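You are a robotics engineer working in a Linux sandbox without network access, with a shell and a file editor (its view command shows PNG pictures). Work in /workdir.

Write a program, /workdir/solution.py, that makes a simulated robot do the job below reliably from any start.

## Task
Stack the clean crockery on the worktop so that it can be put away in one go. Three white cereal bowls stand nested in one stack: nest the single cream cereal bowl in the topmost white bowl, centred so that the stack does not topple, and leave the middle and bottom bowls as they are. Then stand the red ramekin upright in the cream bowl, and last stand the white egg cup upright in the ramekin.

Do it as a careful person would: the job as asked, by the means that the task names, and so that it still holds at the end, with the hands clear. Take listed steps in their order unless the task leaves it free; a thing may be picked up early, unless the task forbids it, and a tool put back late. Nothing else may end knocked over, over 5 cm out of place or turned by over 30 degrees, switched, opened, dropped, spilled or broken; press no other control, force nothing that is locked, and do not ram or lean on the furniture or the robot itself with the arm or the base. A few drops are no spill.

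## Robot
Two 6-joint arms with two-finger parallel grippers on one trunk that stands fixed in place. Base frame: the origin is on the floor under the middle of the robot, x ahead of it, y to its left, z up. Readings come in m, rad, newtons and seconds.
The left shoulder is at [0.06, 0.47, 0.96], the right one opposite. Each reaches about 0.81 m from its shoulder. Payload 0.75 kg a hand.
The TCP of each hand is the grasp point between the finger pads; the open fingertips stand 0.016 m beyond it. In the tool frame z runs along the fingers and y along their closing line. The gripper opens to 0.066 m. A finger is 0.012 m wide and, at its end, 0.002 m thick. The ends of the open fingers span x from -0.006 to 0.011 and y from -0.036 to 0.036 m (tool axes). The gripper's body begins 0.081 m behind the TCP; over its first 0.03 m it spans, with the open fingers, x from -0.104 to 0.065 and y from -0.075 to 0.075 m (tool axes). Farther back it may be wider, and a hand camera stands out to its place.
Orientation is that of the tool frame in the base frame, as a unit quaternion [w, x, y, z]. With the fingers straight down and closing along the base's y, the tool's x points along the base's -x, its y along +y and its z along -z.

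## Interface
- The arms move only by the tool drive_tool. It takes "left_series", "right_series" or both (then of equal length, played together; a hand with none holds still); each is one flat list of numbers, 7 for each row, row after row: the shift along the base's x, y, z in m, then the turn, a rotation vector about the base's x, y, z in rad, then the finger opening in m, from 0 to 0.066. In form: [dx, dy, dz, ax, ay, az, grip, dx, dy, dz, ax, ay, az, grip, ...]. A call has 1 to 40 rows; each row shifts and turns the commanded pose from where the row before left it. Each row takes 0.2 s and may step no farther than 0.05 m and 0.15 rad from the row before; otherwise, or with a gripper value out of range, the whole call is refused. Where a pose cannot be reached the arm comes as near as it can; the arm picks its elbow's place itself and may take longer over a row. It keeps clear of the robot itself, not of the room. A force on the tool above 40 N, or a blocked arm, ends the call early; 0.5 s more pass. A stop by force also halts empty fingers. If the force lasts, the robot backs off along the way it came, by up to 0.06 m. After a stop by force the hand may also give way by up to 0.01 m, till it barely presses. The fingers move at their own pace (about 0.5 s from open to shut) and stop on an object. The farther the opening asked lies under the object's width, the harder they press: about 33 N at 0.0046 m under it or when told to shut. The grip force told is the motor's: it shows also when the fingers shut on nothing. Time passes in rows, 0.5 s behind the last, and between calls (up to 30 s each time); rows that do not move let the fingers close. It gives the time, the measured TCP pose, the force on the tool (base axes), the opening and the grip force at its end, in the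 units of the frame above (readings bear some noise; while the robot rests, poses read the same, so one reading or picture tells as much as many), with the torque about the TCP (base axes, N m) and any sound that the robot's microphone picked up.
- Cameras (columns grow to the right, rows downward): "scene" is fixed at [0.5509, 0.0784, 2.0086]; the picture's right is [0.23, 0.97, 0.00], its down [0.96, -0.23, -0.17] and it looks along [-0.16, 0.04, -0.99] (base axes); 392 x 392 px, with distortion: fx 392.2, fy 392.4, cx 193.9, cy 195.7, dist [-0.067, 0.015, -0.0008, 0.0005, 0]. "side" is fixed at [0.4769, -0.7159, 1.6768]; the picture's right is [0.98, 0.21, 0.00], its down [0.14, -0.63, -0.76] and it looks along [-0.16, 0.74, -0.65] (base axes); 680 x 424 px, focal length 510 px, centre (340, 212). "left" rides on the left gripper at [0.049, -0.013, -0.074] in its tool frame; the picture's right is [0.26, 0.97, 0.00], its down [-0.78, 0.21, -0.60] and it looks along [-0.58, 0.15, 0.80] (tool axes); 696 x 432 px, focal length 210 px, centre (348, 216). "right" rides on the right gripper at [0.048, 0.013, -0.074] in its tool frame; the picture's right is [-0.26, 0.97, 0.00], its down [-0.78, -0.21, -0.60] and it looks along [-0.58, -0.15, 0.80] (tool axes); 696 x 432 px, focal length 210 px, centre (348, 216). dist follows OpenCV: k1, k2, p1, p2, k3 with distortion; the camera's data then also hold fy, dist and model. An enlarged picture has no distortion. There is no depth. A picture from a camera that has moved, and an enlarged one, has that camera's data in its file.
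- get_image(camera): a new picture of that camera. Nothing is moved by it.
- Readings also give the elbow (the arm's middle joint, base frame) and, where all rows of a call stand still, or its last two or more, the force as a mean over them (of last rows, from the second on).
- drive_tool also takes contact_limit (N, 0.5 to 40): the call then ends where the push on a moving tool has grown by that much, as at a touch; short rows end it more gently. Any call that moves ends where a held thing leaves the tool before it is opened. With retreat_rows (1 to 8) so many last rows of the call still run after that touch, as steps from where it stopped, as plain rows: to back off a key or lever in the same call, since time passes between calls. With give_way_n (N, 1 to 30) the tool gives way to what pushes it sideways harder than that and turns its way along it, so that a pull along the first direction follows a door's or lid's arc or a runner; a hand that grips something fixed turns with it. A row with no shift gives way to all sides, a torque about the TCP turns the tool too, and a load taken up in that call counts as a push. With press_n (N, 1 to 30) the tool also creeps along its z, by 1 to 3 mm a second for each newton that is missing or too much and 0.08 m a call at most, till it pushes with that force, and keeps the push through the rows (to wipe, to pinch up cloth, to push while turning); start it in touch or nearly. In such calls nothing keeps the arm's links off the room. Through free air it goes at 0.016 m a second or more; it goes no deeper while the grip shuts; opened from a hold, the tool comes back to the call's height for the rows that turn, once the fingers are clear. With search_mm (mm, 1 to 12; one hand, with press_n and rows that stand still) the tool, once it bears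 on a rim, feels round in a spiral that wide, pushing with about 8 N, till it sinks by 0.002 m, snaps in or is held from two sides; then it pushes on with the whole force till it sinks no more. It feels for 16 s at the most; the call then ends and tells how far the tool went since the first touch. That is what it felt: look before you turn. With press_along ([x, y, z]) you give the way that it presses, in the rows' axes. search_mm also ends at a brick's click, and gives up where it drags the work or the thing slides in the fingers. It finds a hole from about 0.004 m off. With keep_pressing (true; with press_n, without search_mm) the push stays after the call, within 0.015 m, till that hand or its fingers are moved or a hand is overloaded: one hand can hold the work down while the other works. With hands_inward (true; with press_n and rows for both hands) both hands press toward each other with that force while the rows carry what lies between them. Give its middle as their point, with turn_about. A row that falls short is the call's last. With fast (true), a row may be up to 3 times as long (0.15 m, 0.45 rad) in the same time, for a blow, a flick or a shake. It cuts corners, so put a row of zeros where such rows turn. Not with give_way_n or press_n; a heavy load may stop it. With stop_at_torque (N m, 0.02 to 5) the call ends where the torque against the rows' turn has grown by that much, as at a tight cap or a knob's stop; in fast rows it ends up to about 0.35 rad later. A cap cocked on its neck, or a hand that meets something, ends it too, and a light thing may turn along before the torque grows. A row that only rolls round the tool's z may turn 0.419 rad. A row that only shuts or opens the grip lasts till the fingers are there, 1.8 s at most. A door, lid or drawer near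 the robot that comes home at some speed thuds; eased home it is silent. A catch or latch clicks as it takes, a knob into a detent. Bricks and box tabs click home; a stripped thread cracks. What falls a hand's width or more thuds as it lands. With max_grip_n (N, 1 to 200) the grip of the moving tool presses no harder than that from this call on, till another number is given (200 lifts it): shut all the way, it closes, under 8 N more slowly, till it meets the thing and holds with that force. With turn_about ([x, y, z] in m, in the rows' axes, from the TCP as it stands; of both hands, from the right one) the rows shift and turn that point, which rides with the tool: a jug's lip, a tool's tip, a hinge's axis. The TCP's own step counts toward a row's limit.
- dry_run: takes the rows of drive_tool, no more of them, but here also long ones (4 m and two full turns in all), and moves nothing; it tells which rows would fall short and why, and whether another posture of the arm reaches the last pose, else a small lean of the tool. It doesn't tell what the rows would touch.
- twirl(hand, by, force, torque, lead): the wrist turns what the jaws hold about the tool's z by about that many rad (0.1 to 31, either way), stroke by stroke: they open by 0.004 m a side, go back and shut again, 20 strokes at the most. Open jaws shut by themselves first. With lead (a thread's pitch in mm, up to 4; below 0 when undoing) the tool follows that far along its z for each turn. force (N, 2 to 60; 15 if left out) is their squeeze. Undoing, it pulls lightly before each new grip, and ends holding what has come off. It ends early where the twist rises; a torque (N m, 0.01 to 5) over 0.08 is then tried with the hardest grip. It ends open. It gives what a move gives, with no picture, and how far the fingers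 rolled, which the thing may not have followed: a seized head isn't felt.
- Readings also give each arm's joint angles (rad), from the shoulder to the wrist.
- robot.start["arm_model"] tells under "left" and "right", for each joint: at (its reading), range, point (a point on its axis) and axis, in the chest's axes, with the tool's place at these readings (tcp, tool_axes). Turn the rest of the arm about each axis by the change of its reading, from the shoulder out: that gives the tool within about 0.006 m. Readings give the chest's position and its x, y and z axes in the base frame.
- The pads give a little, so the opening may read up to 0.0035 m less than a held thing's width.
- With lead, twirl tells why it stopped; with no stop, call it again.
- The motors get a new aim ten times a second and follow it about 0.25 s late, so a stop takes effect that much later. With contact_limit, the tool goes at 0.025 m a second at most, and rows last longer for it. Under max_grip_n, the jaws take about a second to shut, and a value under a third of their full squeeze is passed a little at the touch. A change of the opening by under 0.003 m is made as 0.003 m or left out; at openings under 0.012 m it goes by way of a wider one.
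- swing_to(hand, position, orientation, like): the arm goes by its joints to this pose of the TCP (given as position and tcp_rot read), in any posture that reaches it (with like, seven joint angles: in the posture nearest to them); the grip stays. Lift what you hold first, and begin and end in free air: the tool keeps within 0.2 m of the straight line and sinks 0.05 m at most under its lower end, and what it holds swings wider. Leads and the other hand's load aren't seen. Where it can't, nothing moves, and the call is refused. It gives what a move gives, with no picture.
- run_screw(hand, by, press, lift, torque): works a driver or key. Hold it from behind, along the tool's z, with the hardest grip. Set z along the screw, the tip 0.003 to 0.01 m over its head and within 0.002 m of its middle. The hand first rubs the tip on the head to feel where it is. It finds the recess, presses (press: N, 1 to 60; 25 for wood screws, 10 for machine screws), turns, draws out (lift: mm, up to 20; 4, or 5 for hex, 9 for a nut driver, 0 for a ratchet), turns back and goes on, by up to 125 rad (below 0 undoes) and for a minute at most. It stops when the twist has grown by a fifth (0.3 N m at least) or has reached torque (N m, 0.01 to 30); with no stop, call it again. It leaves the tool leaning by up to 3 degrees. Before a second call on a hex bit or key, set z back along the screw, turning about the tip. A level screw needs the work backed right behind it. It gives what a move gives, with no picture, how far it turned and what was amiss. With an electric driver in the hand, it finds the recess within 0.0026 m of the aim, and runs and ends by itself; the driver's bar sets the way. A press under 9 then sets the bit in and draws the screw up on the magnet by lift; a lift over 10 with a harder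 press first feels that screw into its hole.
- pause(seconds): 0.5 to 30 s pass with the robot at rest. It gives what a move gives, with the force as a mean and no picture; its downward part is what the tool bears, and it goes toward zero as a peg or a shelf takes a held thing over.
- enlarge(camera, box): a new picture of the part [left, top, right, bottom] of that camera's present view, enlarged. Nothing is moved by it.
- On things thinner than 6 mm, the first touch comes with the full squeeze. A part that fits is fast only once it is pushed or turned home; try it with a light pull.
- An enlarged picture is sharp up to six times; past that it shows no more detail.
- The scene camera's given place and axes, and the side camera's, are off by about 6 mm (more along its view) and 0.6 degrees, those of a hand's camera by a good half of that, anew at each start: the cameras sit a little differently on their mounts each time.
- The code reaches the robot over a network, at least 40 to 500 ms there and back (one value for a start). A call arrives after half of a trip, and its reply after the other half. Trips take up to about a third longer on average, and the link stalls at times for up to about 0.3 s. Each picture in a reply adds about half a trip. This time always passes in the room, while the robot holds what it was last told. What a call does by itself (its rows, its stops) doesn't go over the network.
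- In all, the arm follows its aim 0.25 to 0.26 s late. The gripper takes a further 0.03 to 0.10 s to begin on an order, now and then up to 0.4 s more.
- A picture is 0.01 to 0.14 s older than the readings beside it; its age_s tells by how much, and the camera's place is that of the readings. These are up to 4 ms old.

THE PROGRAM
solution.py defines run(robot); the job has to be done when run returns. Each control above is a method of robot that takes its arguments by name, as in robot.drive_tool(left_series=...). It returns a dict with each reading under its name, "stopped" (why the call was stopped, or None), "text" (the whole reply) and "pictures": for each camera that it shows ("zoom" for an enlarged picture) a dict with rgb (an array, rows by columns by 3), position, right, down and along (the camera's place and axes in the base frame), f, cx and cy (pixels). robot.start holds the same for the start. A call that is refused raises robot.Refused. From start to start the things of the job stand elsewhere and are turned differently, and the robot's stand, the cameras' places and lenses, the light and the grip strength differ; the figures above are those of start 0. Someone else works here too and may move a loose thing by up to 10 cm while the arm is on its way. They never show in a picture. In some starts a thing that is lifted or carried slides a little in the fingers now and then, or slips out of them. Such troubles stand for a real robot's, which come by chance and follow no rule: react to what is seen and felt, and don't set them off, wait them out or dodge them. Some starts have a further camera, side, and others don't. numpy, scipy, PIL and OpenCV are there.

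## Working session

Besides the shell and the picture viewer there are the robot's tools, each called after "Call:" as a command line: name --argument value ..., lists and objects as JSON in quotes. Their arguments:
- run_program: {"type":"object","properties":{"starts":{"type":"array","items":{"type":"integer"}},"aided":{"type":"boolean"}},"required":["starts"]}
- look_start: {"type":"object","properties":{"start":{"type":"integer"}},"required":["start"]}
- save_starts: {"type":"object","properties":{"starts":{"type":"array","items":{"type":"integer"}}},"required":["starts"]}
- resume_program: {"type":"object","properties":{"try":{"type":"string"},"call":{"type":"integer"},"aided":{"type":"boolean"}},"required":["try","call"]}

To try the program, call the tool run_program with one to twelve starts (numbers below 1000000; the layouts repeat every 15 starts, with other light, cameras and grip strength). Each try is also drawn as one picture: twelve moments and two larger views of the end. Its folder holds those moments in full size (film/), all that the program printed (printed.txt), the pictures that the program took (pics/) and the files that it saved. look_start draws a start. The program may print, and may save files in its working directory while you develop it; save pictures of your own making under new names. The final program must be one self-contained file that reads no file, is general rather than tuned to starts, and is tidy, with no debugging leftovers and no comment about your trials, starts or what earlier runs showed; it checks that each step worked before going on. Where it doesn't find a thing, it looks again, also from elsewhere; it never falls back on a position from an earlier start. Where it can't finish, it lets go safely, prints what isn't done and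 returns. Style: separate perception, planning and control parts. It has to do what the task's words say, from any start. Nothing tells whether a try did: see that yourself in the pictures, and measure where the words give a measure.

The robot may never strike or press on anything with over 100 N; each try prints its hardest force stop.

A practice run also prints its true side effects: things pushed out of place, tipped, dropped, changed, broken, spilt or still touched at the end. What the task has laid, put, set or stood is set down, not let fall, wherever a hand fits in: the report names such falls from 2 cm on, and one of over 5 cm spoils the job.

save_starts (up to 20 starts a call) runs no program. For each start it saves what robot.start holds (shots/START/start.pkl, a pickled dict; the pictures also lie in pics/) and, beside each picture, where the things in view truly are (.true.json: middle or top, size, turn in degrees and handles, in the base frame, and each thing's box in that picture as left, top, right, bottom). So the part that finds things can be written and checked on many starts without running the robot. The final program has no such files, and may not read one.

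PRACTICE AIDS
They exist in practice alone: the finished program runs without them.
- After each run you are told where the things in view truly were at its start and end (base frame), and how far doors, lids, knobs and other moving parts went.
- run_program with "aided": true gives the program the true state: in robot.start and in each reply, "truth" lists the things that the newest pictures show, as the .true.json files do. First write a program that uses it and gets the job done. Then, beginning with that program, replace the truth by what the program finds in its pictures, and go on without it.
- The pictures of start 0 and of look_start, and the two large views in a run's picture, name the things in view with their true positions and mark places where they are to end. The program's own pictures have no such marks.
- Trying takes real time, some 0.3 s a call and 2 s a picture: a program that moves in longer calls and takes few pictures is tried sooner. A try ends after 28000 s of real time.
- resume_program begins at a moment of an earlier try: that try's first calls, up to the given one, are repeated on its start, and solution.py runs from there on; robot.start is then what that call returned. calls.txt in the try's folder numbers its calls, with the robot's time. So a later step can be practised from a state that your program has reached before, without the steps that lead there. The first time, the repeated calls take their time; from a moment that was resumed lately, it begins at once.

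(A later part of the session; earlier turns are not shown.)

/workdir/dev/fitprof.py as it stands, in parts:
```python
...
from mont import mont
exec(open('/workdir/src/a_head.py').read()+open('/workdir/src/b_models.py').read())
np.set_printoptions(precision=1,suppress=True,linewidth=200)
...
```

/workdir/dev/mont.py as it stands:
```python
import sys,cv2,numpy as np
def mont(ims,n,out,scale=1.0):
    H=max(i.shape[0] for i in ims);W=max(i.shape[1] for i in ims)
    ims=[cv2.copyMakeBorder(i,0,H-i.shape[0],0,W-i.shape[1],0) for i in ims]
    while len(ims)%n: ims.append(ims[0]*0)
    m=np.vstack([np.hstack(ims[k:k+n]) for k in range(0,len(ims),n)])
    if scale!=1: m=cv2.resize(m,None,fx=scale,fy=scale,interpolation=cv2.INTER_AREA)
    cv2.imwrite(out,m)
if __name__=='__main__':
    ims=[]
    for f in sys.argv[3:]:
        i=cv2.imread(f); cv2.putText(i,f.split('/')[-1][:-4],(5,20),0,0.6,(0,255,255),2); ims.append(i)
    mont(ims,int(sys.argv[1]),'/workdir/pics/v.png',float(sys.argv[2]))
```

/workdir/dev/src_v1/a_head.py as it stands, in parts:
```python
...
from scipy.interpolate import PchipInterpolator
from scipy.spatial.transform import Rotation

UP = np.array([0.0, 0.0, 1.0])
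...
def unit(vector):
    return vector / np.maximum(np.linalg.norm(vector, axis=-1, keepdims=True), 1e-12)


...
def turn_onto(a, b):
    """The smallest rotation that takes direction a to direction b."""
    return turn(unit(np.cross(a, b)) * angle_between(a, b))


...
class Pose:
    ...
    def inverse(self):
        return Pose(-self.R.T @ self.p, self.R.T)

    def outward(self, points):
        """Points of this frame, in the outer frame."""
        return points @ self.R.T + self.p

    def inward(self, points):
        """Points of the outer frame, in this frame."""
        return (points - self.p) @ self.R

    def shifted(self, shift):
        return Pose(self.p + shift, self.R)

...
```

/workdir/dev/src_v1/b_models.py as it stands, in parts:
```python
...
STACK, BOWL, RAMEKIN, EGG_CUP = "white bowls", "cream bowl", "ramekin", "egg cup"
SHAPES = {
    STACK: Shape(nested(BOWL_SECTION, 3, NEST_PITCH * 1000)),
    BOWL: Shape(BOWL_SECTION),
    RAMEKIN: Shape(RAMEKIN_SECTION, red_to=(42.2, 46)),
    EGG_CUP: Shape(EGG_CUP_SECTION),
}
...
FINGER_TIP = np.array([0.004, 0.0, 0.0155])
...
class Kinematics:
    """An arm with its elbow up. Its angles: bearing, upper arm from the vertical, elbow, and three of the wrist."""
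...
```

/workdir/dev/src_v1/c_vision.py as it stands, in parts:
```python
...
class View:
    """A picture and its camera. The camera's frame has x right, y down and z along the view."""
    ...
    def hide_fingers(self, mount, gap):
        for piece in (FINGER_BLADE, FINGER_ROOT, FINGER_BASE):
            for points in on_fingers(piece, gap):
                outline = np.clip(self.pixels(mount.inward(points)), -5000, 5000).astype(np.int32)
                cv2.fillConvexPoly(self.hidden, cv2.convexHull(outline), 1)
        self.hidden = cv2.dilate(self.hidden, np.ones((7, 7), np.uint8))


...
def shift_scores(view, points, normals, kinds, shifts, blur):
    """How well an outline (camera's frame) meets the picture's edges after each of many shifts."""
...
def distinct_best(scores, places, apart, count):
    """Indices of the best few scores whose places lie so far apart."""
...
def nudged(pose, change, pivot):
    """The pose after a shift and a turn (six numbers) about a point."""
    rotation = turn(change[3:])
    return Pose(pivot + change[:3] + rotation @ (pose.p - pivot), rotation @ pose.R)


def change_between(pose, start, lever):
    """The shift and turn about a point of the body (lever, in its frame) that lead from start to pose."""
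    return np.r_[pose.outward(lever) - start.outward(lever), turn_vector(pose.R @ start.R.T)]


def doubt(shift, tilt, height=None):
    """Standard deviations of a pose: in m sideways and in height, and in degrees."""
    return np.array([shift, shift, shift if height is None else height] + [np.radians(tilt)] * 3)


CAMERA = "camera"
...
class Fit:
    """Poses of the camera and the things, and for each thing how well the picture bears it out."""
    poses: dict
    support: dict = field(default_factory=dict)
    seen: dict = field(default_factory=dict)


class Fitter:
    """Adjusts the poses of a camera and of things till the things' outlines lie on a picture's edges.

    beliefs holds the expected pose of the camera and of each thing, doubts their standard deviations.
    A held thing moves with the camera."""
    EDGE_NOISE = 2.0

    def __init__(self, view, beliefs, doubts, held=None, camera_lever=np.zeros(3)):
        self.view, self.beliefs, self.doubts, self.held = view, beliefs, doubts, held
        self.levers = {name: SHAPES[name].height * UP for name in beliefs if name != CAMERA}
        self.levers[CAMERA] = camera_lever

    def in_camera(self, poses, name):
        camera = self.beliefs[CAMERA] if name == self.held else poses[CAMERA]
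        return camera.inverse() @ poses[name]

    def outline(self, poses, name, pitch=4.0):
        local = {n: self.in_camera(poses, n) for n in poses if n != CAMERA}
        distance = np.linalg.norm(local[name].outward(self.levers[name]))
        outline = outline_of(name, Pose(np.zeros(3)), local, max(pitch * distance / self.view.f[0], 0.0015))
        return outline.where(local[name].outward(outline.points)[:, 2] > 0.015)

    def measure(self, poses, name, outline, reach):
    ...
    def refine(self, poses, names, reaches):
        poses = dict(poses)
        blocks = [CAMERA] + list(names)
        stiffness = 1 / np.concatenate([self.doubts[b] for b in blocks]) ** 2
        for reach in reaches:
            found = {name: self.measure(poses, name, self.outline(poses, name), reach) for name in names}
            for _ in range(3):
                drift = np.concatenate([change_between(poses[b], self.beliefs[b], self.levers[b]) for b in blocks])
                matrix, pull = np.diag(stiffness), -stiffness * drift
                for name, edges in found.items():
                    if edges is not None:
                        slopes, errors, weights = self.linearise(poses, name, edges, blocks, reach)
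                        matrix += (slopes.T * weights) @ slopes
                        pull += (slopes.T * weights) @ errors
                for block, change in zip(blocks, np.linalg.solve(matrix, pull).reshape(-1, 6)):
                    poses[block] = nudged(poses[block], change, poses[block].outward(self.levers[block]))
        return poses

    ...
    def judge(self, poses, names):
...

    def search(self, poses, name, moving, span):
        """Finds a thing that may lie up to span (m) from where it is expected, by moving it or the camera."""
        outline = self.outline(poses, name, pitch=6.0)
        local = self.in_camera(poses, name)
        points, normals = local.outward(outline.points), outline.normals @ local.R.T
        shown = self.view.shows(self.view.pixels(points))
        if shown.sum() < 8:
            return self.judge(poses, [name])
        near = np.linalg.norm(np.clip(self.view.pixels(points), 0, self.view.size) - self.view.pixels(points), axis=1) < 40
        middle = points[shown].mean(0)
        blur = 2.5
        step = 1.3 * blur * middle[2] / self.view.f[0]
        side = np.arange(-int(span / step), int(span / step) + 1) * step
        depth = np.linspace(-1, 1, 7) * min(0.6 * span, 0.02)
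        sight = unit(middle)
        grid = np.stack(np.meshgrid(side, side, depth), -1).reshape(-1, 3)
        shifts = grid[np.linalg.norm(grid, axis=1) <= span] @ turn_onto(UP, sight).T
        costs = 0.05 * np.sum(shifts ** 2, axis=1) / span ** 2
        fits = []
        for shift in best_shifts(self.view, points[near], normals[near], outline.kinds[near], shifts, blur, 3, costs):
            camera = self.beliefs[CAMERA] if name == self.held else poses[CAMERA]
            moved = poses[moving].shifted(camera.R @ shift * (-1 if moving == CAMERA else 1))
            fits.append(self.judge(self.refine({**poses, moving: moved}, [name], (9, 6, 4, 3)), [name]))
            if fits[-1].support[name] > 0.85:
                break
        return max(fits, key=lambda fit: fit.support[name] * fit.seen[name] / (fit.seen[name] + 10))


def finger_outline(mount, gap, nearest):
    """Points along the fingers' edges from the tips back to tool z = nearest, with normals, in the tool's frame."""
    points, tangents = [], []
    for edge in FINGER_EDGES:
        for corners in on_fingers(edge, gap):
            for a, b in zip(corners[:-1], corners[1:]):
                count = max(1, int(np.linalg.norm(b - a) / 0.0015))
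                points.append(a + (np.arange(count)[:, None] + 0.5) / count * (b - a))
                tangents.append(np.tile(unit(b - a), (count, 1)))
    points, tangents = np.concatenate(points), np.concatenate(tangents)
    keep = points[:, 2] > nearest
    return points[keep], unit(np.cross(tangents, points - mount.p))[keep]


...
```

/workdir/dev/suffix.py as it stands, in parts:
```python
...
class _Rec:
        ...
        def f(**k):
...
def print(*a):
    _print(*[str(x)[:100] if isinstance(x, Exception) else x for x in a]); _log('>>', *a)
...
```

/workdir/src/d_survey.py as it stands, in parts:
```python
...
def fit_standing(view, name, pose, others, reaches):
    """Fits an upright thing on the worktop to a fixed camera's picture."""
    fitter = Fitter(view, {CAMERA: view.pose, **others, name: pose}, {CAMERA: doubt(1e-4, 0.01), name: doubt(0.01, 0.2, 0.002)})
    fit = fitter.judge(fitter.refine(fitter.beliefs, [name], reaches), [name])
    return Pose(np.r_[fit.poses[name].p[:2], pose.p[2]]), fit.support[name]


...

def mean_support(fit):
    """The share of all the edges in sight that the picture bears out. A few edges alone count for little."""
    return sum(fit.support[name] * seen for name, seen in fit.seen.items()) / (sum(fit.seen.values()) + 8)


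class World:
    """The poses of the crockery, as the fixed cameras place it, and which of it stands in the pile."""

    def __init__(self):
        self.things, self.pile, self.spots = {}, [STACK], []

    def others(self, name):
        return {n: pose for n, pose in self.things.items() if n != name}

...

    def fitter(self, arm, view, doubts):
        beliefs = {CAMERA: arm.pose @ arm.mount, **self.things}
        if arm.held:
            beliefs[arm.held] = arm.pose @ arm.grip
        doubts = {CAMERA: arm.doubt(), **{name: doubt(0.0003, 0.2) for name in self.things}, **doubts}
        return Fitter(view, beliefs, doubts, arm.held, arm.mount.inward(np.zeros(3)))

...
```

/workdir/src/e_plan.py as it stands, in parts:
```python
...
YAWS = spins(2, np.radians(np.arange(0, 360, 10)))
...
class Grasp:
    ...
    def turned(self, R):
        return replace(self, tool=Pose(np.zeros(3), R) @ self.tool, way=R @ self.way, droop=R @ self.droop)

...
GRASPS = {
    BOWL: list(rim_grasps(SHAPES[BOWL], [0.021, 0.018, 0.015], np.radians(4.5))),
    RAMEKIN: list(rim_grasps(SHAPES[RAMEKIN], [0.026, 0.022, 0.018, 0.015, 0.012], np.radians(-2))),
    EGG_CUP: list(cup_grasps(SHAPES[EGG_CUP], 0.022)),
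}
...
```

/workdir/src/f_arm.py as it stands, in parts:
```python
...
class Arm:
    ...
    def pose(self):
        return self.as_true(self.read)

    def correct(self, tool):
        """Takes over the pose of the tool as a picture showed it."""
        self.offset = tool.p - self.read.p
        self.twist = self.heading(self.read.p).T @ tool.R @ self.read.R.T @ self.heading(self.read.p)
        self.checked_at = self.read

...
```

```bash
cd /workdir && grep -A22 "PICK ram" runs/008_start20/dev.txt | cut -c1-260 | head -30; echo ======; grep -A16 "PICK ram" runs/008_start31/dev.txt | cut -c1-260 | head -20;  echo ======; grep -A44 "PICK cream" runs/008_start29/dev.txt | cut -c1-230 | head -50
```

```text
>> t65 PICK ramekin right cost 4.5 depth 22 skew 20
   #36 t68 r rows 6 want [  3.    4.7 -41.9] miss [0.1 0.1 1.9]  [ 313.1 -248.6  990.6] gap 34.0 f 0 F [ 2. -1.  7.]  
P16 locate True ramek 0.86/247 fits 1 offset [-3.7 -4.   0.8] change [-0.5 -1.3 -0.3] twist [ 4.8 -0.8 -0.2] 
   #38 t71 r rows 10 want [  2.5   0.3 -41.3] miss [-1.5  0.5  0.8]  [ 313.9 -248.   949.8] gap 34.0 f 0 F [0. 2. 8.]  
   #39 t73 r rows 3 want [ 1.5 -0.5 -0.8] miss [ 1.2 -0.7 -0.1]  [ 316.6 -249.2  948.9] gap 34.0 f 0 F [2. 1. 8.]  
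P17 locate True ramek 0.83/279 fits 1 offset [-3.1 -4.8  1.2] change [ 0.7 -0.8  0.3] twist [ 4.5 -0.8 -0.2] 
   #41 t75 r rows 3 d [0. 0. 0.] [0. 0. 0.] g0 -> [ 316.1 -249.   947.5] gap 4.4 f 33 F [-2. -3.  5.]  
P18 measure True ramek 0.88/210 fits 1 centre [ 346.3 -277.   932.9] tilt 0.2 slid [ 2.6 -0.7 -1.6] [-0.2 -0.1  0. ] depth 23.1 TRUE [ 348. -271.  933.] tilt 0
   #43 t78 r rows 10 want [ 0.  0. 40.] miss [ 0.2 -0.1 -3.2]  [ 315.9 -249.5  984.4] gap 4.4 f 32 F [  0.   1. -13.]  
P19 measure True ramek 0.83/215 fits 4 centre [ 346.3 -277.6  955.5] tilt 1.2 slid [ 4.6  0.5 12.7] [-0.6 -0.2  0.4] depth 9.6 TRUE [ 347. -271.  955.] tilt 1
   #45 t82 r rows 19 d [ 63.8 223.2 146.1] [ 3.  -4.8 29.6] g0 -> [ 330.7 -201.  1066.9] gap 0.0 f 26 F [-0. -0. -0.] stopped in row 7 (right hand): the held thing left the tool; the commanded pose is now the measured one 
>> Setback: the right arm stopped in row 7 (right hand): the held thing left the tool; the commanded pose is now the measured one
   #46 t83 r rows 3 d [0. 0. 0.] [0. 0. 0.] g14 -> [ 330.7 -201.  1066.9] gap 14.1 f 0 F [-0. -1.  0.]  
   #47 t86 r rows 10 want [-3.1  0.4 39.9] miss [ 0.5 -0.1 -0.9]  [ 328.1 -200.7 1105.9] gap 14.1 f 0 F [-0. -2. -9.]  
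   #48 t90 r rows 18 want [ -41.6 -339.4   63.5] miss [ 2.1 -0.1 -0.4]  [ 288.6 -540.2 1169. ] gap 14.1 f 0 F [ -8.   4. -14.]  
P20 survey missing [] {'ramek': [289.0, -225.0], 'egg c': [608.0, -164.0]} ['TRUE [ 289. -223.  933.] tilt 0', 'TRUE [ 606. -161.  941.] tilt 0']
   #50 t98 r rows 20 want [ -37.9  336.  -135.4] miss [-1.  -1.  -0.4]  [ 249.7 -205.2 1033.2] gap 34.0 f 0 F [4. 3. 8.]  
P21 locate True ramek 0.84/226 fits 1 offset [-4.7  0.9  1.2] change [-1.6  5.7  0. ] twist [ 5.  -0.5 -0.2] 
>> t98 PICK ramekin right cost 4.3 depth 22 skew 20
   #52 t101 r rows 7 want [  2.9  -4.4 -44.4] miss [-0.3 -0.5  2. ]  [ 252.1 -210.4  990.6] gap 34.0 f 0 F [-1.  2.  8.]  
P22 locate True ramek 0.86/248 fits 1 offset [-4.1  0.3  1.1] change [ 0.6 -0.6 -0. ] twist [ 5.1 -0.7 -0.2] 
   #54 t104 r rows 10 want [  2.    0.6 -41.8] miss [ 0.5 -1.7 -0.5]  [ 254.3 -211.8  948.2] gap 34.0 f 0 F [0. 0. 8.]  
   #55 t105 r rows 3 want [-0.5  1.7  0.5] miss [-0.8 -0.6 -1.6]  [ 253.  -210.7  947.1] gap 34.0 f 0 F [ -8. -10.  -3.]  
   #56 t107 r rows 3 want [0.8 0.6 1.6] miss [-0.1  0.3 -0.2]  [ 253.7 -209.8  948.5] gap 34.0 f 0 F [ -7. -10.  -5.]  
P23 locate True ramek 0.84/269 fits 1 offset [-3.6 -0.3  1.9] change [ 0.5 -0.6  0.7] twist [ 4.7 -0.8 -0.2] 
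   #58 t109 r rows 3 d [0. 0. 0.] [0. 0. 0.] g0 -> [ 254.5 -209.8  948.8] gap 5.1 f 34 F [-2. -5.  2.]  
P24 measure True ramek 0.86/208 fits 1 centre [ 289.  -225.6  933.1] tilt 0.2 slid [0.9 0.6 0.1] [ 0.  -0.1 -0. ] depth 21.1 TRUE [ 289. -223.  933.] tilt 0
   #60 t112 r rows 10 want [ 0.  0. 40.] miss [-0.3 -0.2 -2.3]  [ 254.1 -210.   986.5] gap 5.1 f 34 F [  1.   1. -13.]  
P25 measure True ramek 0.85/212 fits 1 centre [ 288.2 -226.   970.7] tilt 0.5 slid [ 0.1  0.3 -0.5] [-0.5 -0.1  0.2] depth 21.5 TRUE [ 287. -223.  971.] tilt 0
   #62 t115 r rows 18 d [130.3 184.3 131.3] [ 1.9 -2.3 10.4] g0 -> [ 284.4 -164.9 1067.1] gap 0.0 f 25 F [-2. -1. -3.] stopped in row 7 (right hand): the held thing left the tool; the commanded pose is now the measured one ['heard:crash']
======
>> t74 PICK ramekin right cost 1.0 depth 22 skew 0
   #38 t77 r rows 7 want [  0.2  11.6 -42.6] miss [-0.5  0.6  0.8]  [ 308.2 -422.4  992.8] gap 34.2 f 0 F [ 1. -2.  7.]  
P16 locate True ramek 0.95/207 fits 1 offset [ -1.9 -11.3  -2.5] change [ 0.1 -0.9  0.2] twist [-2.1 -1.7  0.3] 
   #40 t80 r rows 10 want [  1.8   1.1 -40.5] miss [ 0.1 -0.1  1.1]  [ 310.1 -420.5  953. ] gap 34.2 f 0 F [2. 0. 8.]  
P17 locate True ramek 0.95/270 fits 1 offset [ -2.4 -12.1  -2. ] change [-0.5 -0.8  0.5] twist [-1.8 -1.7  0.3] 
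   #42 t82 r rows 3 d [0. 0. 0.] [0. 0. 0.] g0 -> [ 309.9 -420.5  952.5] gap 5.4 f 34 F [-1. -1.  8.]  
P18 measure True ramek 0.90/232 fits 1 centre [ 331.  -397.6  933.2] tilt 1.1 slid [ 0.4 -1.2 -0. ] [-1.1  0.  -0. ] depth 20.8 TRUE [ 334. -386.  934.] tilt 1
   #44 t86 r rows 10 d [ 2.4 -0.3 50.5] [ 0.4 -2.1 -0.2] g0 -> [ 310.8 -420.6  985.8] gap 0.0 f 24 F [ 1. -0.  1.] stopped in row 8 (right hand): the held thing left the tool; the commanded pose is now the measured one 
>> Setback: the right arm stopped in row 8 (right hand): the held thing left the tool; the commanded pose is now the measured one
   #45 t88 r rows 3 d [0. 0. 0.] [0. 0. 0.] g14 -> [ 310.8 -420.7  985.7] gap 14.1 f 0 F [ 0. -0.  1.]  
   #46 t90 r rows 10 want [-1.7 -2.2 39.9] miss [-0.3 -0.3 -1.4]  [ 308.8 -423.2 1024.2] gap 14.1 f 0 F [-0.  1. -9.]  
   #47 t94 r rows 12 want [ -22.3 -116.9  145.2] miss [1.5 0.9 2.2]  [ 288.  -539.2 1171.6] gap 14.1 f 0 F [10. -2. 12.]  
P19 survey missing [] {'ramek': [332.0, -399.0], 'egg c': [529.0, -284.0]} ['TRUE [ 335. -387.  933.] tilt 0', 'TRUE [ 528. -273.  941.] tilt 0']
   #49 t98 r rows 11 want [  20.9  116.1 -135.3] miss [ 1.7  0.5 -5.1]  [ 310.6 -422.6 1031.2] gap 33.9 f 0 F [3. 1. 7.]  
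P20 locate True ramek 0.96/172 fits 1 offset [ -1.6 -10.7  -3.1] change [ 0.7  1.4 -1.1] twist [-2.3 -1.7  0.3] 
>> t98 PICK ramekin right cost 1.0 depth 22 skew 0
   #51 t101 r rows 6 want [ -2.4  -2.2 -38.5] miss [-1.2 -2.3  3. ]  [ 307.  -426.9  995.4] gap 33.9 f 0 F [1. 1. 8.]  
   #52 t103 r rows 3 want [ 1.2  2.3 -3. ] miss [-0.6  0.6  0.3]  [ 307.6 -424.   992.7] gap 33.9 f 0 F [ 1. -1.  7.]  
P21 locate True ramek 0.94/212 fits 1 offset [ -1.9 -11.6  -2.6] change [-0.3 -0.9  0.5] twist [-2.2 -1.7  0.3] 
   #54 t106 r rows 10 want [  2.2   1.7 -40.5] miss [-0.3 -0.8  0.4]  [ 309.6 -422.7  952.4] gap 33.9 f 0 F [ 1. -1.  7.]  
======
>> t16 PICK cream bowl left cost 4.2 depth 15 skew -40
   #6 t19 l rows 7 want [-23.9   9.9 -40.5] miss [-0.8 -0.6 -6.2]  [ 492.3  217.4 1009.1] gap 34.0 f 0 F [ 14. -11.   1.]  
   #7 t20 l rows 3 want [0.8 0.6 6.2] miss [-1.1 -0.6  0.4]  [ 492.   217.4 1015.7] gap 34.0 f 0 F [ 3. -1. -9.]  
P3 locate True cream 1.00/155 fits 1 offset [ 10.  -14.8  -2.9] change [-0.9 -3.5  1.6] twist [4.5 1.1 0.8] 
   #9 t21 l rows 3 want [ 1.4  4.6 -2.6] miss [-0.5  0.6  1. ]  [ 493.5  222.1 1014.7] gap 34.0 f 0 F [ 12. -10.   1.]  
P4 locate True cream 0.99/140 fits 1 offset [  9.5 -14.9  -2.6] change [-0.5 -0.2  0.3] twist [4.6 1.2 0.7] 
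   #11 t24 l rows 10 want [  1.9  -9.5 -40.4] miss [-1.2  0.9  2.9]  [494.9 213.2 977.4] gap 34.0 f 0 F [ 2. -1.  7.]  
   #12 t26 l rows 3 want [ 1.2 -0.9 -2.9] miss [-0.2 -0.3 -1.1]  [495.9 212.  973.4] gap 34.0 f 0 F [-0.  1.  6.]  
P5 locate True cream 0.98/160 fits 1 offset [  9.7 -15.7  -1.7] change [ 0.2 -0.8  0.9] twist [4.8 1.2 0.7] 
   #14 t28 l rows 3 d [0. 0. 0.] [0. 0. 0.] g0 -> [495.7 211.4 972.9] gap 4.4 f 31 F [ 1. -1.  6.]  
P6 measure True cream 0.99/134 fits 1 centre [526.6 127.2 943.6] tilt 1.1 slid [-0.7 -0.5 -0.1] [-0.6  0.9 -0.2] depth 14.3 TRUE [511. 136. 944.] tilt 1
   #16 t31 l rows 10 want [ 0.  0. 40.] miss [ -0.4   0.1 -12.4]  [ 496.   211.4 1000.6] gap 4.4 f 31 F [  3.  -1. -13.]  
   #17 t32 l rows 6 want [ 0.4 -0.1 12.4] miss [ 0.4  0.7 -0.7]  [ 496.8  212.  1012.3] gap 4.4 f 32 F [  2.  -4. -11.]  
P7 measure True cream 0.99/120 fits 1 centre [527.4 129.8 978. ] tilt 4.1 slid [ 0.1 -0.4 -0.5] [3.4 0.9 3. ] depth 14.6 TRUE [513. 140. 978.] tilt 4
   #19 t38 l rows 20 want [-120.9 -269.3  119.9] miss [ 1.6  3.  12.8]  [ 378.   -54.7 1145.5] gap 4.4 f 31 F [-13.  26. -18.]  
   #20 t40 l rows 6 want [ -1.6  -3.  -12.8] miss [ 0.8 -0.5 -4.2]  [ 377.2  -58.2 1128.5] gap 4.4 f 31 F [ 11. -19.   7.]  
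P8 measure True cream 0.89/97 fits 2 centre [ 368.9 -136.7 1091.9] tilt 7.8 slid [-1.4 -1.7 -4.5] [ 5.9 -0.6  4.4] depth 16.3 TRUE [ 358. -127. 1085.] tilt 6
P8 locate True white 0.87/49 fits 3 offset [ 10.4 -14.6  -3. ] change [ 0.7  1.2 -1.4] twist [4.9 1.5 0.7] 
   #22 t43 l rows 9 want [  1.1  -3.  -28.2] miss [ -1.6   1.  -10.6]  [ 377.1  -60.6 1090.2] gap 4.4 f 31 F [ 13. -26.   5.]  
   #23 t45 l rows 6 want [ 1.6 -1.  10.6] miss [ 0.3  0.8 -0.5]  [ 379.   -60.8 1100.3] gap 4.4 f 31 F [ -7.  11. -12.]  
P9 measure True cream 0.91/100 fits 1 centre [ 370.2 -142.2 1071.2] tilt 0.3 slid [-0.2 -0.1  0.1] [0.1 0.1 0.1] depth 16.1 TRUE [ 357. -136. 1066.] tilt 2
P9 locate True white 0.94/72 fits 1 offset [  9.2 -15.5  -3.8] change [-1.2 -0.9 -0.7] twist [5.3 1.7 0.6] 
   #25 t48 l rows 8 want [  0.5   0.5 -27. ] miss [-0.1 -0.3 -1.2]  [ 379.9  -61.  1072.5] gap 4.4 f 31 F [ 14. -24.   3.]  
P10 measure True cream 0.91/95 fits 1 centre [ 369.3 -142.9 1042.4] tilt 0.2 slid [-0.  -0.  -0.1] [0.1 0.1 0.1] depth 16.1 TRUE [ 356. -136. 1038.] tilt 2
P10 locate True white 0.98/78 fits 1 offset [  8.2 -15.7  -3.8] change [-1.  -0.2  0. ] twist [5.4 1.6 0.6] 
   #27 t50 l rows 6 want [  1.    0.7 -13.2] miss [-0.7  0.1  4.8]  [ 380.4  -60.5 1064.5] gap 4.4 f 31 F [ 11. -22.   2.]  
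   #28 t52 l rows 3 want [ 0.7 -0.1 -4.8] miss [-0.6  0.1  0.4]  [ 380.5  -60.5 1060.1] gap 4.4 f 31 F [ 4. -9.  3.]  
P11 measure True cream 0.89/94 fits 1 centre [ 368.9 -142.9 1030.4] tilt 0.3 slid [-0.  -0.1  0. ] [0.1 0.1 0.1] depth 16.0 TRUE [ 356. -136. 1027.] tilt 3
P11 locate True white 0.98/90 fits 1 offset [  7.6 -15.3  -3.6] change [-0.6  0.4  0.2] twist [5.4 1.5 0.6] 
   #30 t54 l rows 4 want [ 0.8  0.  -7.8] miss [-0.3  2.   2.6]  [ 381.4  -59.  1055.2] gap 4.4 f 30 F [ 4. -5.  3.]  
   #31 t55 l rows 3 want [ 0.3 -2.  -2.6] miss [0.2 0.8 5.2]  [ 381.9  -60.2 1057.8] gap 4.4 f 31 F [-11.  18.  -9.]  
   #32 t56 l rows 3 want [-0.2 -0.8 -5.2] miss [-0.3 -0.7  4.5]  [ 381.4  -61.7 1057.1] gap 4.4 f 31 F [-4.  6.  1.]  
   #33 t57 l rows 3 want [ 0.3  0.7 -4.5] miss [ 0.  -0.9  2.8]  [ 381.7  -61.9 1055.4] gap 4.4 f 30 F [-6.  9. -3.]  
   #34 t59 l rows 3 want [-0.   0.9 -2.8] miss [ 0.6 -0.7  0.2]  [ 382.3  -61.7 1052.8] gap 4.4 f 31 F [ 4. -6.  9.]  
P12 measure True cream 0.88/98 fits 1 centre [ 370.1 -145.6 1024.3] tilt 2.6 slid [-1.   0.5  1.5] [-1.9  0.5 -1.2] depth 14.5 TRUE [ 357. -137. 1022.] tilt 4
P12 locate True white 0.92/98 fits 1 offset [  7.  -15.2  -3.7] change [-0.6  0.2 -0.1] twist [5.4 1.4 0.5] 
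   #36 t61 l rows 3 d [0. 0. 0.] [0. 0. 0.] g14 -> [ 382.1  -61.3 1051.8] gap 14.4 f 0 F [ 0. -1.  2.]  
   #37 t64 l rows 10 want [ 6.6 16.  36.1] miss [-0.7 -0.8 -8.7]  [ 388.   -46.1 1079.2] gap 14.4 f 0 F [ 2. -5. -7.]  
P13 locate True white 0.98/80 fits 1 offset [  6.9 -14.2  -4. ] change [-0.2  1.  -0.3] twist [5.4 1.  0.5] 
P13 measure True cream 0.93/89 fits 1 centre [ 369.8 -146.5 1023.7] tilt 3.1 off seat [ 1.1 -5.7  6.3] TRUE [ 356. -137. 1021.] tilt 4
   #39 t66 l rows 7 want [ 0.  0. 45.] miss [-0.2  2.3  7.5]  [ 388.3  -44.  1132.5] gap 14.4 f 0 F [-11.  19. -11.]  
P14 locate True white 0.97/47 fits 1 offset [  7.6 -14.   -4. ] change [ 0.8  0.1 -0. ] twist [5.5 1.  0.6] 
P14 measure True cream 0.95/62 fits 1 centre [ 370.3 -148.8 1022.3] tilt 4.2 off seat [ 1.9 -8.6  5. ] TRUE [ 356. -137. 1021.] tilt 4
>> Setback: the cream bowl doesn't stand in the pile as it should
   #41 t74 l rows 33 want [-102.3  584.4   36.5] miss [ 0.5  1.5 -5.6]  [ 287.   541.6 1163.8] gap 14.4 f 0 F [ -8.  -2. -10.]  
```

```bash
cd /workdir && grep -A12 "doesn't stand" runs/008_start29/dev.txt | cut -c1-230 | head -14; ls runs/008_start29/f0[01]* runs/008_start29/f02*| tr '\n' ' '; cd runs/008_start29; python3 ../../dev/mont.py 3 0.75 f007_meas.jpg f008_meas.jpg f009_meas.jpg f011_meas.jpg f014_meas.jpg f019_loc.jpg
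```

```text
>> Setback: the cream bowl doesn't stand in the pile as it should
   #41 t74 l rows 33 want [-102.3  584.4   36.5] miss [ 0.5  1.5 -5.6]  [ 287.   541.6 1163.8] gap 14.4 f 0 F [ -8.  -2. -10.]  
P15 survey missing ['cream bowl', 'ramekin'] {'egg c': [591.0, -278.0]} ['TRUE [ 356. -137. 1021.] tilt 4', 'TRUE [ 394. -265.  933.] tilt 0', 'TRUE [ 573. -260.  941.] tilt 0']
P16 survey missing ['cream bowl'] {'ramek': [393.0, -262.0]} ['TRUE [ 356. -137. 1021.] tilt 4', 'TRUE [ 394. -265.  933.] tilt 0']
   #44 t80 l rows 9 want [-79.6 114.1   5.6] miss [-2.4  0.1  0.4]  [ 205.   655.8 1169.8] gap 14.4 f 0 F [ -4.  -7. -10.]  
   #45 t82 r rows 9 want [ -80.1 -115.2   -0.1] miss [-0.1  0.1 -2.2]  [ 207.3 -655.6 1167.2] gap 66.0 f 0 F [-3.  6. -7.]  
P17 survey missing ['cream bowl'] {} ['TRUE [ 356. -137. 1021.] tilt 4']
P18 survey missing ['cream bowl'] {} ['TRUE [ 356. -137. 1021.] tilt 4']
   #48 t88 r rows 19 want [162.9 514.2 -36.4] miss [-2.   0.1  1. ]  [ 368.2 -141.3 1131.8] gap 66.0 f 0 F [12. 14. 11.]  
P19 locate False white 0.00/0 fits 3 offset [0. 0. 0.] change [0. 0. 0.] twist [0. 0. 0.] 
>> Setback: the cream bowl can't be found
   #50 t91 l rows 9 want [  81.5 -115.7   -0.4] miss [ 2.5 -0.9  0.6]  [ 289.   539.2 1170. ] gap 14.4 f 0 F [-9. -2. -9.]  
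   #51 t95 r rows 16 want [ -82.3 -398.6   37.8] miss [ 1.5 -0.8  2. ]  [ 288.  -540.9 1171.4] gap 66.0 f 0 F [-4.  2. -8.]  
runs/008_start29/f002_loc.jpg runs/008_start29/f003_loc.jpg runs/008_start29/f004_loc.jpg runs/008_start29/f005_loc.jpg runs/008_start29/f006_meas.jpg runs/008_start29/f007_meas.jpg runs/008_start29/f008_loc.jpg runs/008_start29/f008_meas.jpg runs/008_start29/f009_loc.jpg runs/008_start29/f009_meas.jpg runs/008_start29/f010_loc.jpg runs/008_start29/f010_meas.jpg runs/008_start29/f011_loc.jpg runs/008_start29/f011_meas.jpg runs/008_start29/f012_loc.jpg runs/008_start29/f012_meas.jpg runs/008_start29/f013_loc.jpg runs/008_start29/f013_meas.jpg runs/008_start29/f014_loc.jpg runs/008_start29/f014_meas.jpg runs/008_start29/f019_loc.jpg runs/008_start29/f024_loc.jpg runs/008_start29/f029_loc.jpg 
```

View /workdir/pics/v.png

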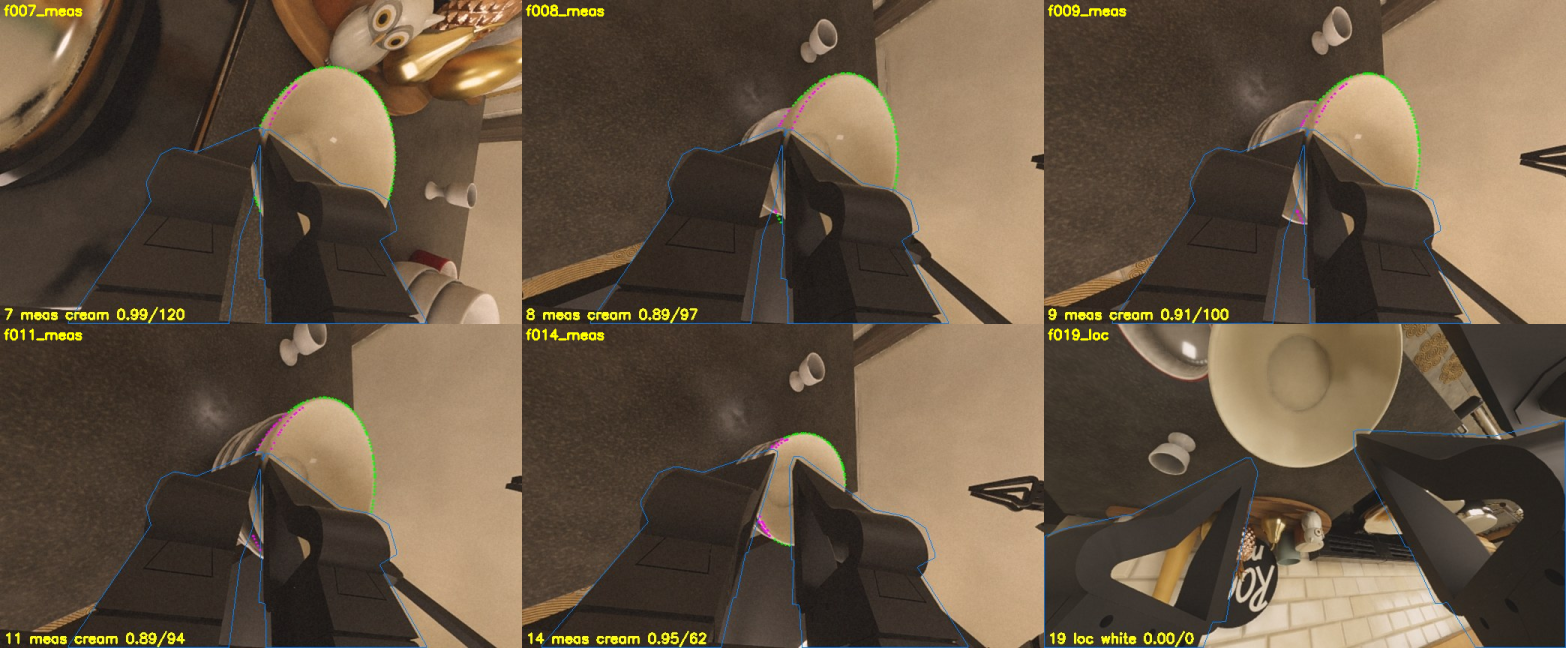

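```bash
cd /workdir && python3 - <<'EOF'
s=open('src/c_vision.py').read()
a=s.index('class Fitter:'); b=s.index('    def in_camera(')
s=s[:a]+'''class Fitter:
    """Adjusts the poses of a camera and of things till the things' outlines lie on a picture's edges.

    beliefs holds the expected pose of the camera and of each thing, doubts their standard deviations:
    along and about the axes of a pivot, which lies level on a thing's top unless given. A held thing moves with the camera."""
    EDGE_NOISE = 2.0

    def __init__(self, view, beliefs, doubts, pivots, held=None):
        self.view, self.beliefs, self.held = view, beliefs, held
        self.pivots = {name: pivots.get(name) or Pose(pose.outward(SHAPES[name].height * UP)) for name, pose in beliefs.items()}
        self.levers = {name: beliefs[name].inward(pivot.p) for name, pivot in self.pivots.items()}
        axes = {name: np.kron(np.eye(2), self.pivots[name].R) for name in doubts}
        self.stiffness = {name: axes[name] / doubts[name] ** 2 @ axes[name].T for name in doubts}

'''+s[b:]
s=s.replace("distance = np.linalg.norm(local[name].outward(self.levers[name]))","distance = np.linalg.norm(local[name].outward(SHAPES[name].height * UP))")
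s=s.replace("stiffness = 1 / np.concatenate([self.doubts[b] for b in blocks]) ** 2\n        for reach in reaches:\n            found","stiffness = block_diag(*(self.stiffness[b] for b in blocks))\n        for reach in reaches:\n            found")
s=s.replace("matrix, pull = np.diag(stiffness), -stiffness * drift","matrix, pull = stiffness.copy(), -stiffness @ drift")
a=s.index('    def search(self, poses, name, moving, span):'); b=s.index('def finger_outline(')
s=s[:a]+'''    def fit(self, poses, names, reaches):
        return self.judge(self.refine(poses, names, reaches), names)

    def scores(self, poses, name, shifts):
        """A rough match of a thing's outline after each of many shifts (base axes)."""
        outline, local = self.outline(poses, name, pitch=6.0), self.in_camera(poses, name)
        points, normals = local.outward(outline.points), outline.normals @ local.R.T
        pixels = self.view.pixels(points)
        near = np.linalg.norm(np.clip(pixels, 0, self.view.size) - pixels, axis=1) < 40
        if near.sum() < 8:
            return np.zeros(len(shifts))
        return shift_scores(self.view, points[near], normals[near], outline.kinds[near], shifts @ self.beliefs[CAMERA].R, 2.5)

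    def best_of(self, starts, name):
        best = Fit(self.beliefs)
        for poses in starts:
            if best.quality < 0.8:
                best = max(best, self.fit(poses, [name], (9, 6, 4, 3)), key=lambda fit: fit.quality)
        return best

    def search(self, name, moving, span):
        """Finds a thing that may lie up to span (m) from where it is expected, by moving it or the camera."""
        ray = self.pivots[name].p - self.beliefs[CAMERA].p
        step = 3 * max(np.linalg.norm(ray), 0.08) / self.view.f[0]
        side = np.arange(-int(span / step), int(span / step) + 1) * step
        grid = np.stack(np.meshgrid(side, side, np.linspace(-1, 1, 7) * min(0.6 * span, 0.02)), -1).reshape(-1, 3)
        grid = grid[np.linalg.norm(grid, axis=1) <= span]
        shifts = grid @ turn_onto(UP, unit(ray)).T
        scores = self.scores(self.beliefs, name, shifts) - 0.05 * np.sum(shifts ** 2, axis=1) / span ** 2
        return self.best_of([{**self.beliefs, moving: self.beliefs[moving].shifted(shifts[k] * (-1 if moving == CAMERA else 1))}
                             for k in distinct_best(scores, grid[:, :2], 2.3 * step, 3)], name)

    def search_grip(self):
        """Finds the held thing after it has slid along its pivot's z or swung about its y."""
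        name, pivot = self.held, self.pivots[self.held]
        slides, swings = np.arange(-0.024, 0.0241, 0.0012), np.radians(np.arange(-60, 61, 4))
        swung = [nudged(self.beliefs[name], np.r_[0, 0, 0, swing * pivot.R[:, 1]], pivot.p) for swing in swings]
        scores = np.concatenate([self.scores({**self.beliefs, name: pose}, name, np.outer(slides, pivot.axis)) for pose in swung])
        grid = np.array(list(itertools.product(range(len(swings)), range(len(slides)))))
        return self.best_of([{**self.beliefs, name: swung[i].shifted(slides[j] * pivot.axis)}
                             for i, j in grid[distinct_best(scores, grid, 3, 3)]], name)


'''+s[b:]
s=s.replace('''    seen: dict = field(default_factory=dict)

''','''    seen: dict = field(default_factory=dict)

    @property
    def quality(self):
        """The share of all the edges in sight that the picture bears out. A few edges alone count for little."""
        return sum(self.support[name] * seen for name, seen in self.seen.items()) / (sum(self.seen.values()) + 8)

''')
open('src/c_vision.py','w').write(s)
s=open('src/a_head.py').read()
s=s.replace("from scipy.spatial","from scipy.linalg import block_diag\nfrom scipy.spatial")
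open('src/a_head.py','w').write(s)

s=open('src/d_survey.py').read()
s=s.replace('''    fitter = Fitter(view, {CAMERA: view.pose, **others, name: pose}, {CAMERA: doubt(1e-4, 0.01), name: doubt(0.01, 0.2, 0.002)})
    fit = fitter.judge(fitter.refine(fitter.beliefs, [name], reaches), [name])''','''    doubts = {CAMERA: doubt(1e-4, 0.01), name: doubt(0.01, 0.2, 0.002)}
    fitter = Fitter(view, {CAMERA: view.pose, **others, name: pose}, doubts, {CAMERA: view.pose})
    fit = fitter.fit(fitter.beliefs, [name], reaches)''')
a=s.index('def mean_support'); b=s.index('class World:')
s=s[:a]+s[b:]
a=s.index('    def fitter(self, arm')
s=s[:a]+'''    def fitter(self, arm, view, doubts, pivots=None):
        beliefs = {CAMERA: arm.pose @ arm.mount, **self.things}
        if arm.held:
            beliefs[arm.held] = arm.pose @ arm.grip
        doubts = {CAMERA: doubt(0.0003, 0.1), **{name: doubt(0.0003, 0.2) for name in self.things}, **doubts}
        return Fitter(view, beliefs, doubts, {CAMERA: Pose(arm.pose.p), **(pivots or {})}, arm.held)

    def locate(self, arm, view, names, span):
        """Corrects the hand's pose by things in its picture, which may lie up to span from where they are expected."""
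        fitter = self.fitter(arm, view, {CAMERA: np.maximum(arm.doubt(), doubt(span / 3, 0, 0))})
        fit = fitter.fit(fitter.beliefs, names, (8, 6, 4, 3))
        for name in names:
            if fit.quality < 0.75:
                fit = max(fit, fitter.fit(fitter.search(name, CAMERA, span).poses, names, (4, 3)), key=lambda f: f.quality)
        if fit.quality < 0.55:
            return False
        arm.correct(fit.poses[CAMERA] @ arm.mount.inverse())
        return True

    def measure(self, arm, view, name, span):
        """Measures the pose of one thing, by a hand whose own pose is known. It may lie up to span off."""
        fitter = self.fitter(arm, view, {name: doubt(span / 4, 300 * span)})
        fit = fitter.fit(fitter.beliefs, [name], (8, 6, 4, 3))
        if fit.quality < 0.7:
            fit = max(fit, fitter.search(name, name, span), key=lambda f: f.quality)
        if fit.quality < 0.45:
            return False
        self.things[name] = fit.poses[name]
        return True

    def measure_grip(self, arm, view, play):
        """Measures how the held thing sits. It may slide along the fingers and swing between them; else it has little play."""
        name, closing, way = arm.held, arm.pose.R[:, 1], arm.pose.R @ arm.way_out
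        pinch = {name: Pose(arm.pose.outward(FINGER_TIP), np.column_stack([np.cross(closing, way), closing, way]))}

        def fitter(slide, swing):
            across = slide if name == EGG_CUP else 0.0
            doubts = np.r_[across + play * 0.0004, play * 0.0004, slide, np.radians([play * 0.8, swing, play * 0.4])]
            return self.fitter(arm, view, {name: doubts}, pinch)

        close = fitter(0.0015, 2.0)
        fit = close.fit(close.beliefs, [name], (3 + 2 * play, 6, 4, 3))
        if fit.quality < 0.76:
            wide = fitter(0.01, 15.0).search_grip()
            fit = wide if wide.quality > fit.quality + 0.03 else fit
        if fit.quality < 0.45:
            return False
        self.things[name] = fit.poses[name]
        arm.grip = arm.pose.inverse() @ fit.poses[name]
        return True


'''
open('src/d_survey.py','w').write(s)
EOF
cat > dev/rp.py <<'EOF'
from lib import *
class FA(Arm):
    def __init__(s,st):
        s.kinematics=Kinematics(st['side'])
        for k,v in st.items(): setattr(s,k,Pose(*v) if isinstance(v,tuple) else v)
def load(d):
    C,M=pickle.load(open(d+'/cases.pkl','rb')); L=pickle.load(open(d+'/log.pkl','rb')); return C,L
def view_of(L,call,arm=None):
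    p=dict(next(iter(L[call][2]['pictures'].values()))); p['rgb']=cv2.imdecode(p['rgb'],1); v=View(p)
    if arm: v.hide_fingers(arm.mount,arm.gap)
    return v
def truth(L,call,name):
    for t in L[call][2].get('truth',[]):
        if 'foot_top_z' in t and t['name']=={BOWL:'cereal bowl'}.get(name,name): return t
def world(things,pile):
    W=World(); W.things={n:Pose(*v) for n,v in things.items()}; W.pile=pile; return W
EOF
cat > dev/t13.py <<'EOF'
from rp import *
fits=[]
oj=Fitter.judge
def j(s,p,n): f=oj(s,p,n); fits.append(f); return f
Fitter.judge=j
for d in sys.argv[1:]:
    C,L=load(d); k=0; last=None; out=[]
    for kind,n,call,st,things,pile,args in C:
        if kind!='measure' or st['held']!=args[0]:
            if not st['held']: k=0
            continue
        arm=FA(st); W=world(things,pile); name=arm.held; v=view_of(L,call,arm)
        if k==0:
            tool=arm.grip.inverse(); g=min((g.turned(Y) for g in GRASPS[name] for Y in YAWS),key=lambda g:np.linalg.norm(g.tool.R-tool.R)+30*np.linalg.norm(g.tool.p-tool.p)) if 0 else None
            tip=tool.outward(FINGER_TIP); r=unit(tip*[1,1,0]); w=UP if name!=BOWL else unit(UP+0.25*r)
            way=tool.R.T@w; way[1]=0; way=unit(way); out.append('\n  '+name[:5])
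        else: arm.grip=last
        arm.way_out=way; was=arm.grip; fits.clear()
        ok=W.measure_grip(arm,v,4 if k<2 else 1); last=arm.grip; k+=1
        c=change_between(arm.grip,was,was.inward(FINGER_TIP)); t=truth(L,call,name); p=W.things[name]
        ez=(p.outward(SHAPES[name].height/2*UP)[2]-t['centre'][2])*1e3 if t else 0
        out.append(f"P{n}:{max(f.quality for f in fits):.2f}{'*' if len(fits)>1 else ''} {np.linalg.norm(c[:3])*1e3:.0f}/{np.degrees(np.linalg.norm(c[3:])):.0f} e{ez:+.0f}/{np.degrees(p.tilt)-(t['tilt'] if t else 0):+.0f}|")
    print(d[-11:],' '.join(out))
EOF
cd dev; python3 t13.py ../runs/008_start{29,20,19} ../runs/007_start{3,11,13}
```

```text
008_start29 
  cream P6:0.93 1/1 e-0/+0| P7:0.94 0/4 e+0/-0| P8:0.36* 0/0 e-107/-2| P9:0.36* 0/0 e+26/+6| P10:0.33* 0/0 e+33/-2| P11:0.34* 0/0 e+15/-3| P12:0.57* 16/4 e-7/+4|
008_start20 
  cream P5:0.70* 2/2 e-1/+1| P6:0.79* 2/3 e-2/-1| P7:0.82 0/0 e-1/+1| P8:0.83 0/0 e-3/+0| P9:0.83 0/0 e-3/+0| P10:0.84 0/0 e-3/+1| P11:0.84 0/0 e-4/+1| 
  ramek P18:0.79 2/1 e-1/+1| P19:0.81* 13/1 e+0/+0| 
  ramek P24:0.83 1/0 e+0/+0| P25:0.81 0/0 e-0/+1|
008_start19 
  cream P6:0.90 3/3 e-1/-0| P7:0.86* 2/4 e-1/-1| P8:0.88 0/0 e-4/+0| P9:0.89* 4/2 e-5/-1| P10:0.90 0/0 e-5/-0| P11:0.90 0/0 e-5/+1| P12:0.84 0/0 e-5/-0| P13:0.85 0/0 e-5/-0| 
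  ramek P21:0.83 1/1 e+0/+1| P22:0.82 0/0 e+0/+0| P23:0.81 1/1 e-1/-1| P24:0.82 0/0 e-3/+0| P25:0.77 0/1 e-3/-0| P26:0.77 0/1 e-2/+0| P27:0.74* 0/0 e-2/-0| 
  egg c P34:0.94 1/0 e-0/+0| P35:0.94 0/0 e-0/+0| P36:0.78 0/0 e-1/-0| P37:0.86 0/0 e-3/+1| P38:0.81 0/0 e-3/-0| P39:0.85 0/0 e-3/-1| P40:0.79* 0/0 e-2/-1|
/007_start3 
  cream P5:0.86 2/0 e-1/+0| P6:0.86* 1/4 e-0/-0| P7:0.84 1/1 e-2/-0| P8:0.84 0/0 e-2/+1| 
  cream P15:0.92 1/0 e-0/+0| P16:0.93* 1/6 e-1/-1| P17:0.82 0/1 e-0/-1| P18:0.86 0/0 e-2/-0| P19:0.83 0/0 e-1/-1| P20:0.85 0/0 e-1/+0| P21:0.85 0/0 e-1/+0| 
  ramek P31:0.82 1/1 e-1/-0| P32:0.82 0/0 e-1/-0| P33:0.83 0/0 e-1/-0| P34:0.82 0/0 e+0/+1| P35:0.82 0/0 e+0/+1| P36:0.78 0/0 e+1/+1| P37:0.79 0/0 e+2/-1| P38:0.66* 0/0 e+1/+0| 
  egg c P46:0.90 1/1 e-0/+1| P47:0.88 0/0 e-0/-0| P48:0.78* 7/1 e-2/-2| P49:0.79 0/0 e+0/-1| P50:0.78* 7/1 e+0/-1| P51:0.78 0/0 e+1/-2| P52:0.71* 0/0 e+1/-1| P53:0.70* 0/0 e+1/-2| P54:0.70* 0/0 e+1/-1|
007_start11 
  cream P8:0.93 2/1 e-0/+0| P9:0.93* 1/4 e-0/-1| P10:0.88 0/0 e+2/+0| P11:0.89 0/0 e-0/-1| P12:0.90 0/0 e+0/-1| P13:0.90 0/0 e-1/-2| P14:0.90 0/0 e-0/-1| 
  ramek P22:0.76* 2/1 e-0/-1| P23:0.76* 0/0 e-0/+0| P24:0.77 0/1 e-2/-0| P25:0.76 0/0 e+0/+1| P26:0.77* 1/1 e+1/-0| P27:0.70* 1/1 e+2/+0| P28:0.59* 0/0 e+3/+0| 
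  egg c P36:0.92 1/0 e-0/+0| P37:0.92 0/0 e-0/-0| P38:0.88 0/0 e-2/-1| P39:0.86 0/0 e-1/-1| P40:0.83 0/0 e-1/-1| P41:0.77 0/0 e+0/-1| P42:0.76 0/0 e+1/-1| P43:0.76 0/0 e+1/-1|
007_start13 
  cream P5:0.73* 2/0 e-0/+0| P6:0.76* 3/3 e-2/-2| P7:0.61* 1/0 e-3/+1| P8:0.68* 0/0 e-2/+1| P9:0.77* 0/0 e-2/+1| P10:0.77 0/0 e-2/+1| P11:0.77* 0/0 e-2/+1| 
  ramek P18:0.87 2/1 e-0/+0| P19:0.82 1/1 e-0/+0| P20:0.85 1/0 e+0/+1| P21:0.86 0/0 e-3/+0| P22:0.86 0/0 e-2/+1| P23:0.88 0/0 e-2/+0| P24:0.84 0/0 e-1/-1| P25:0.84 0/0 e-1/-1| 
  egg c P32:0.94 1/0 e-0/+0| P33:0.94 0/0 e-1/-0| P34:0.77 0/0 e+1/+1| P35:0.79 0/0 e-1/-0| P36:0.88 0/0 e-2/-1| P37:0.86 0/0 e-1/-1| P38:0.84 0/0 e-0/-1| P39:0.78* 0/0 e-1/+0|
```

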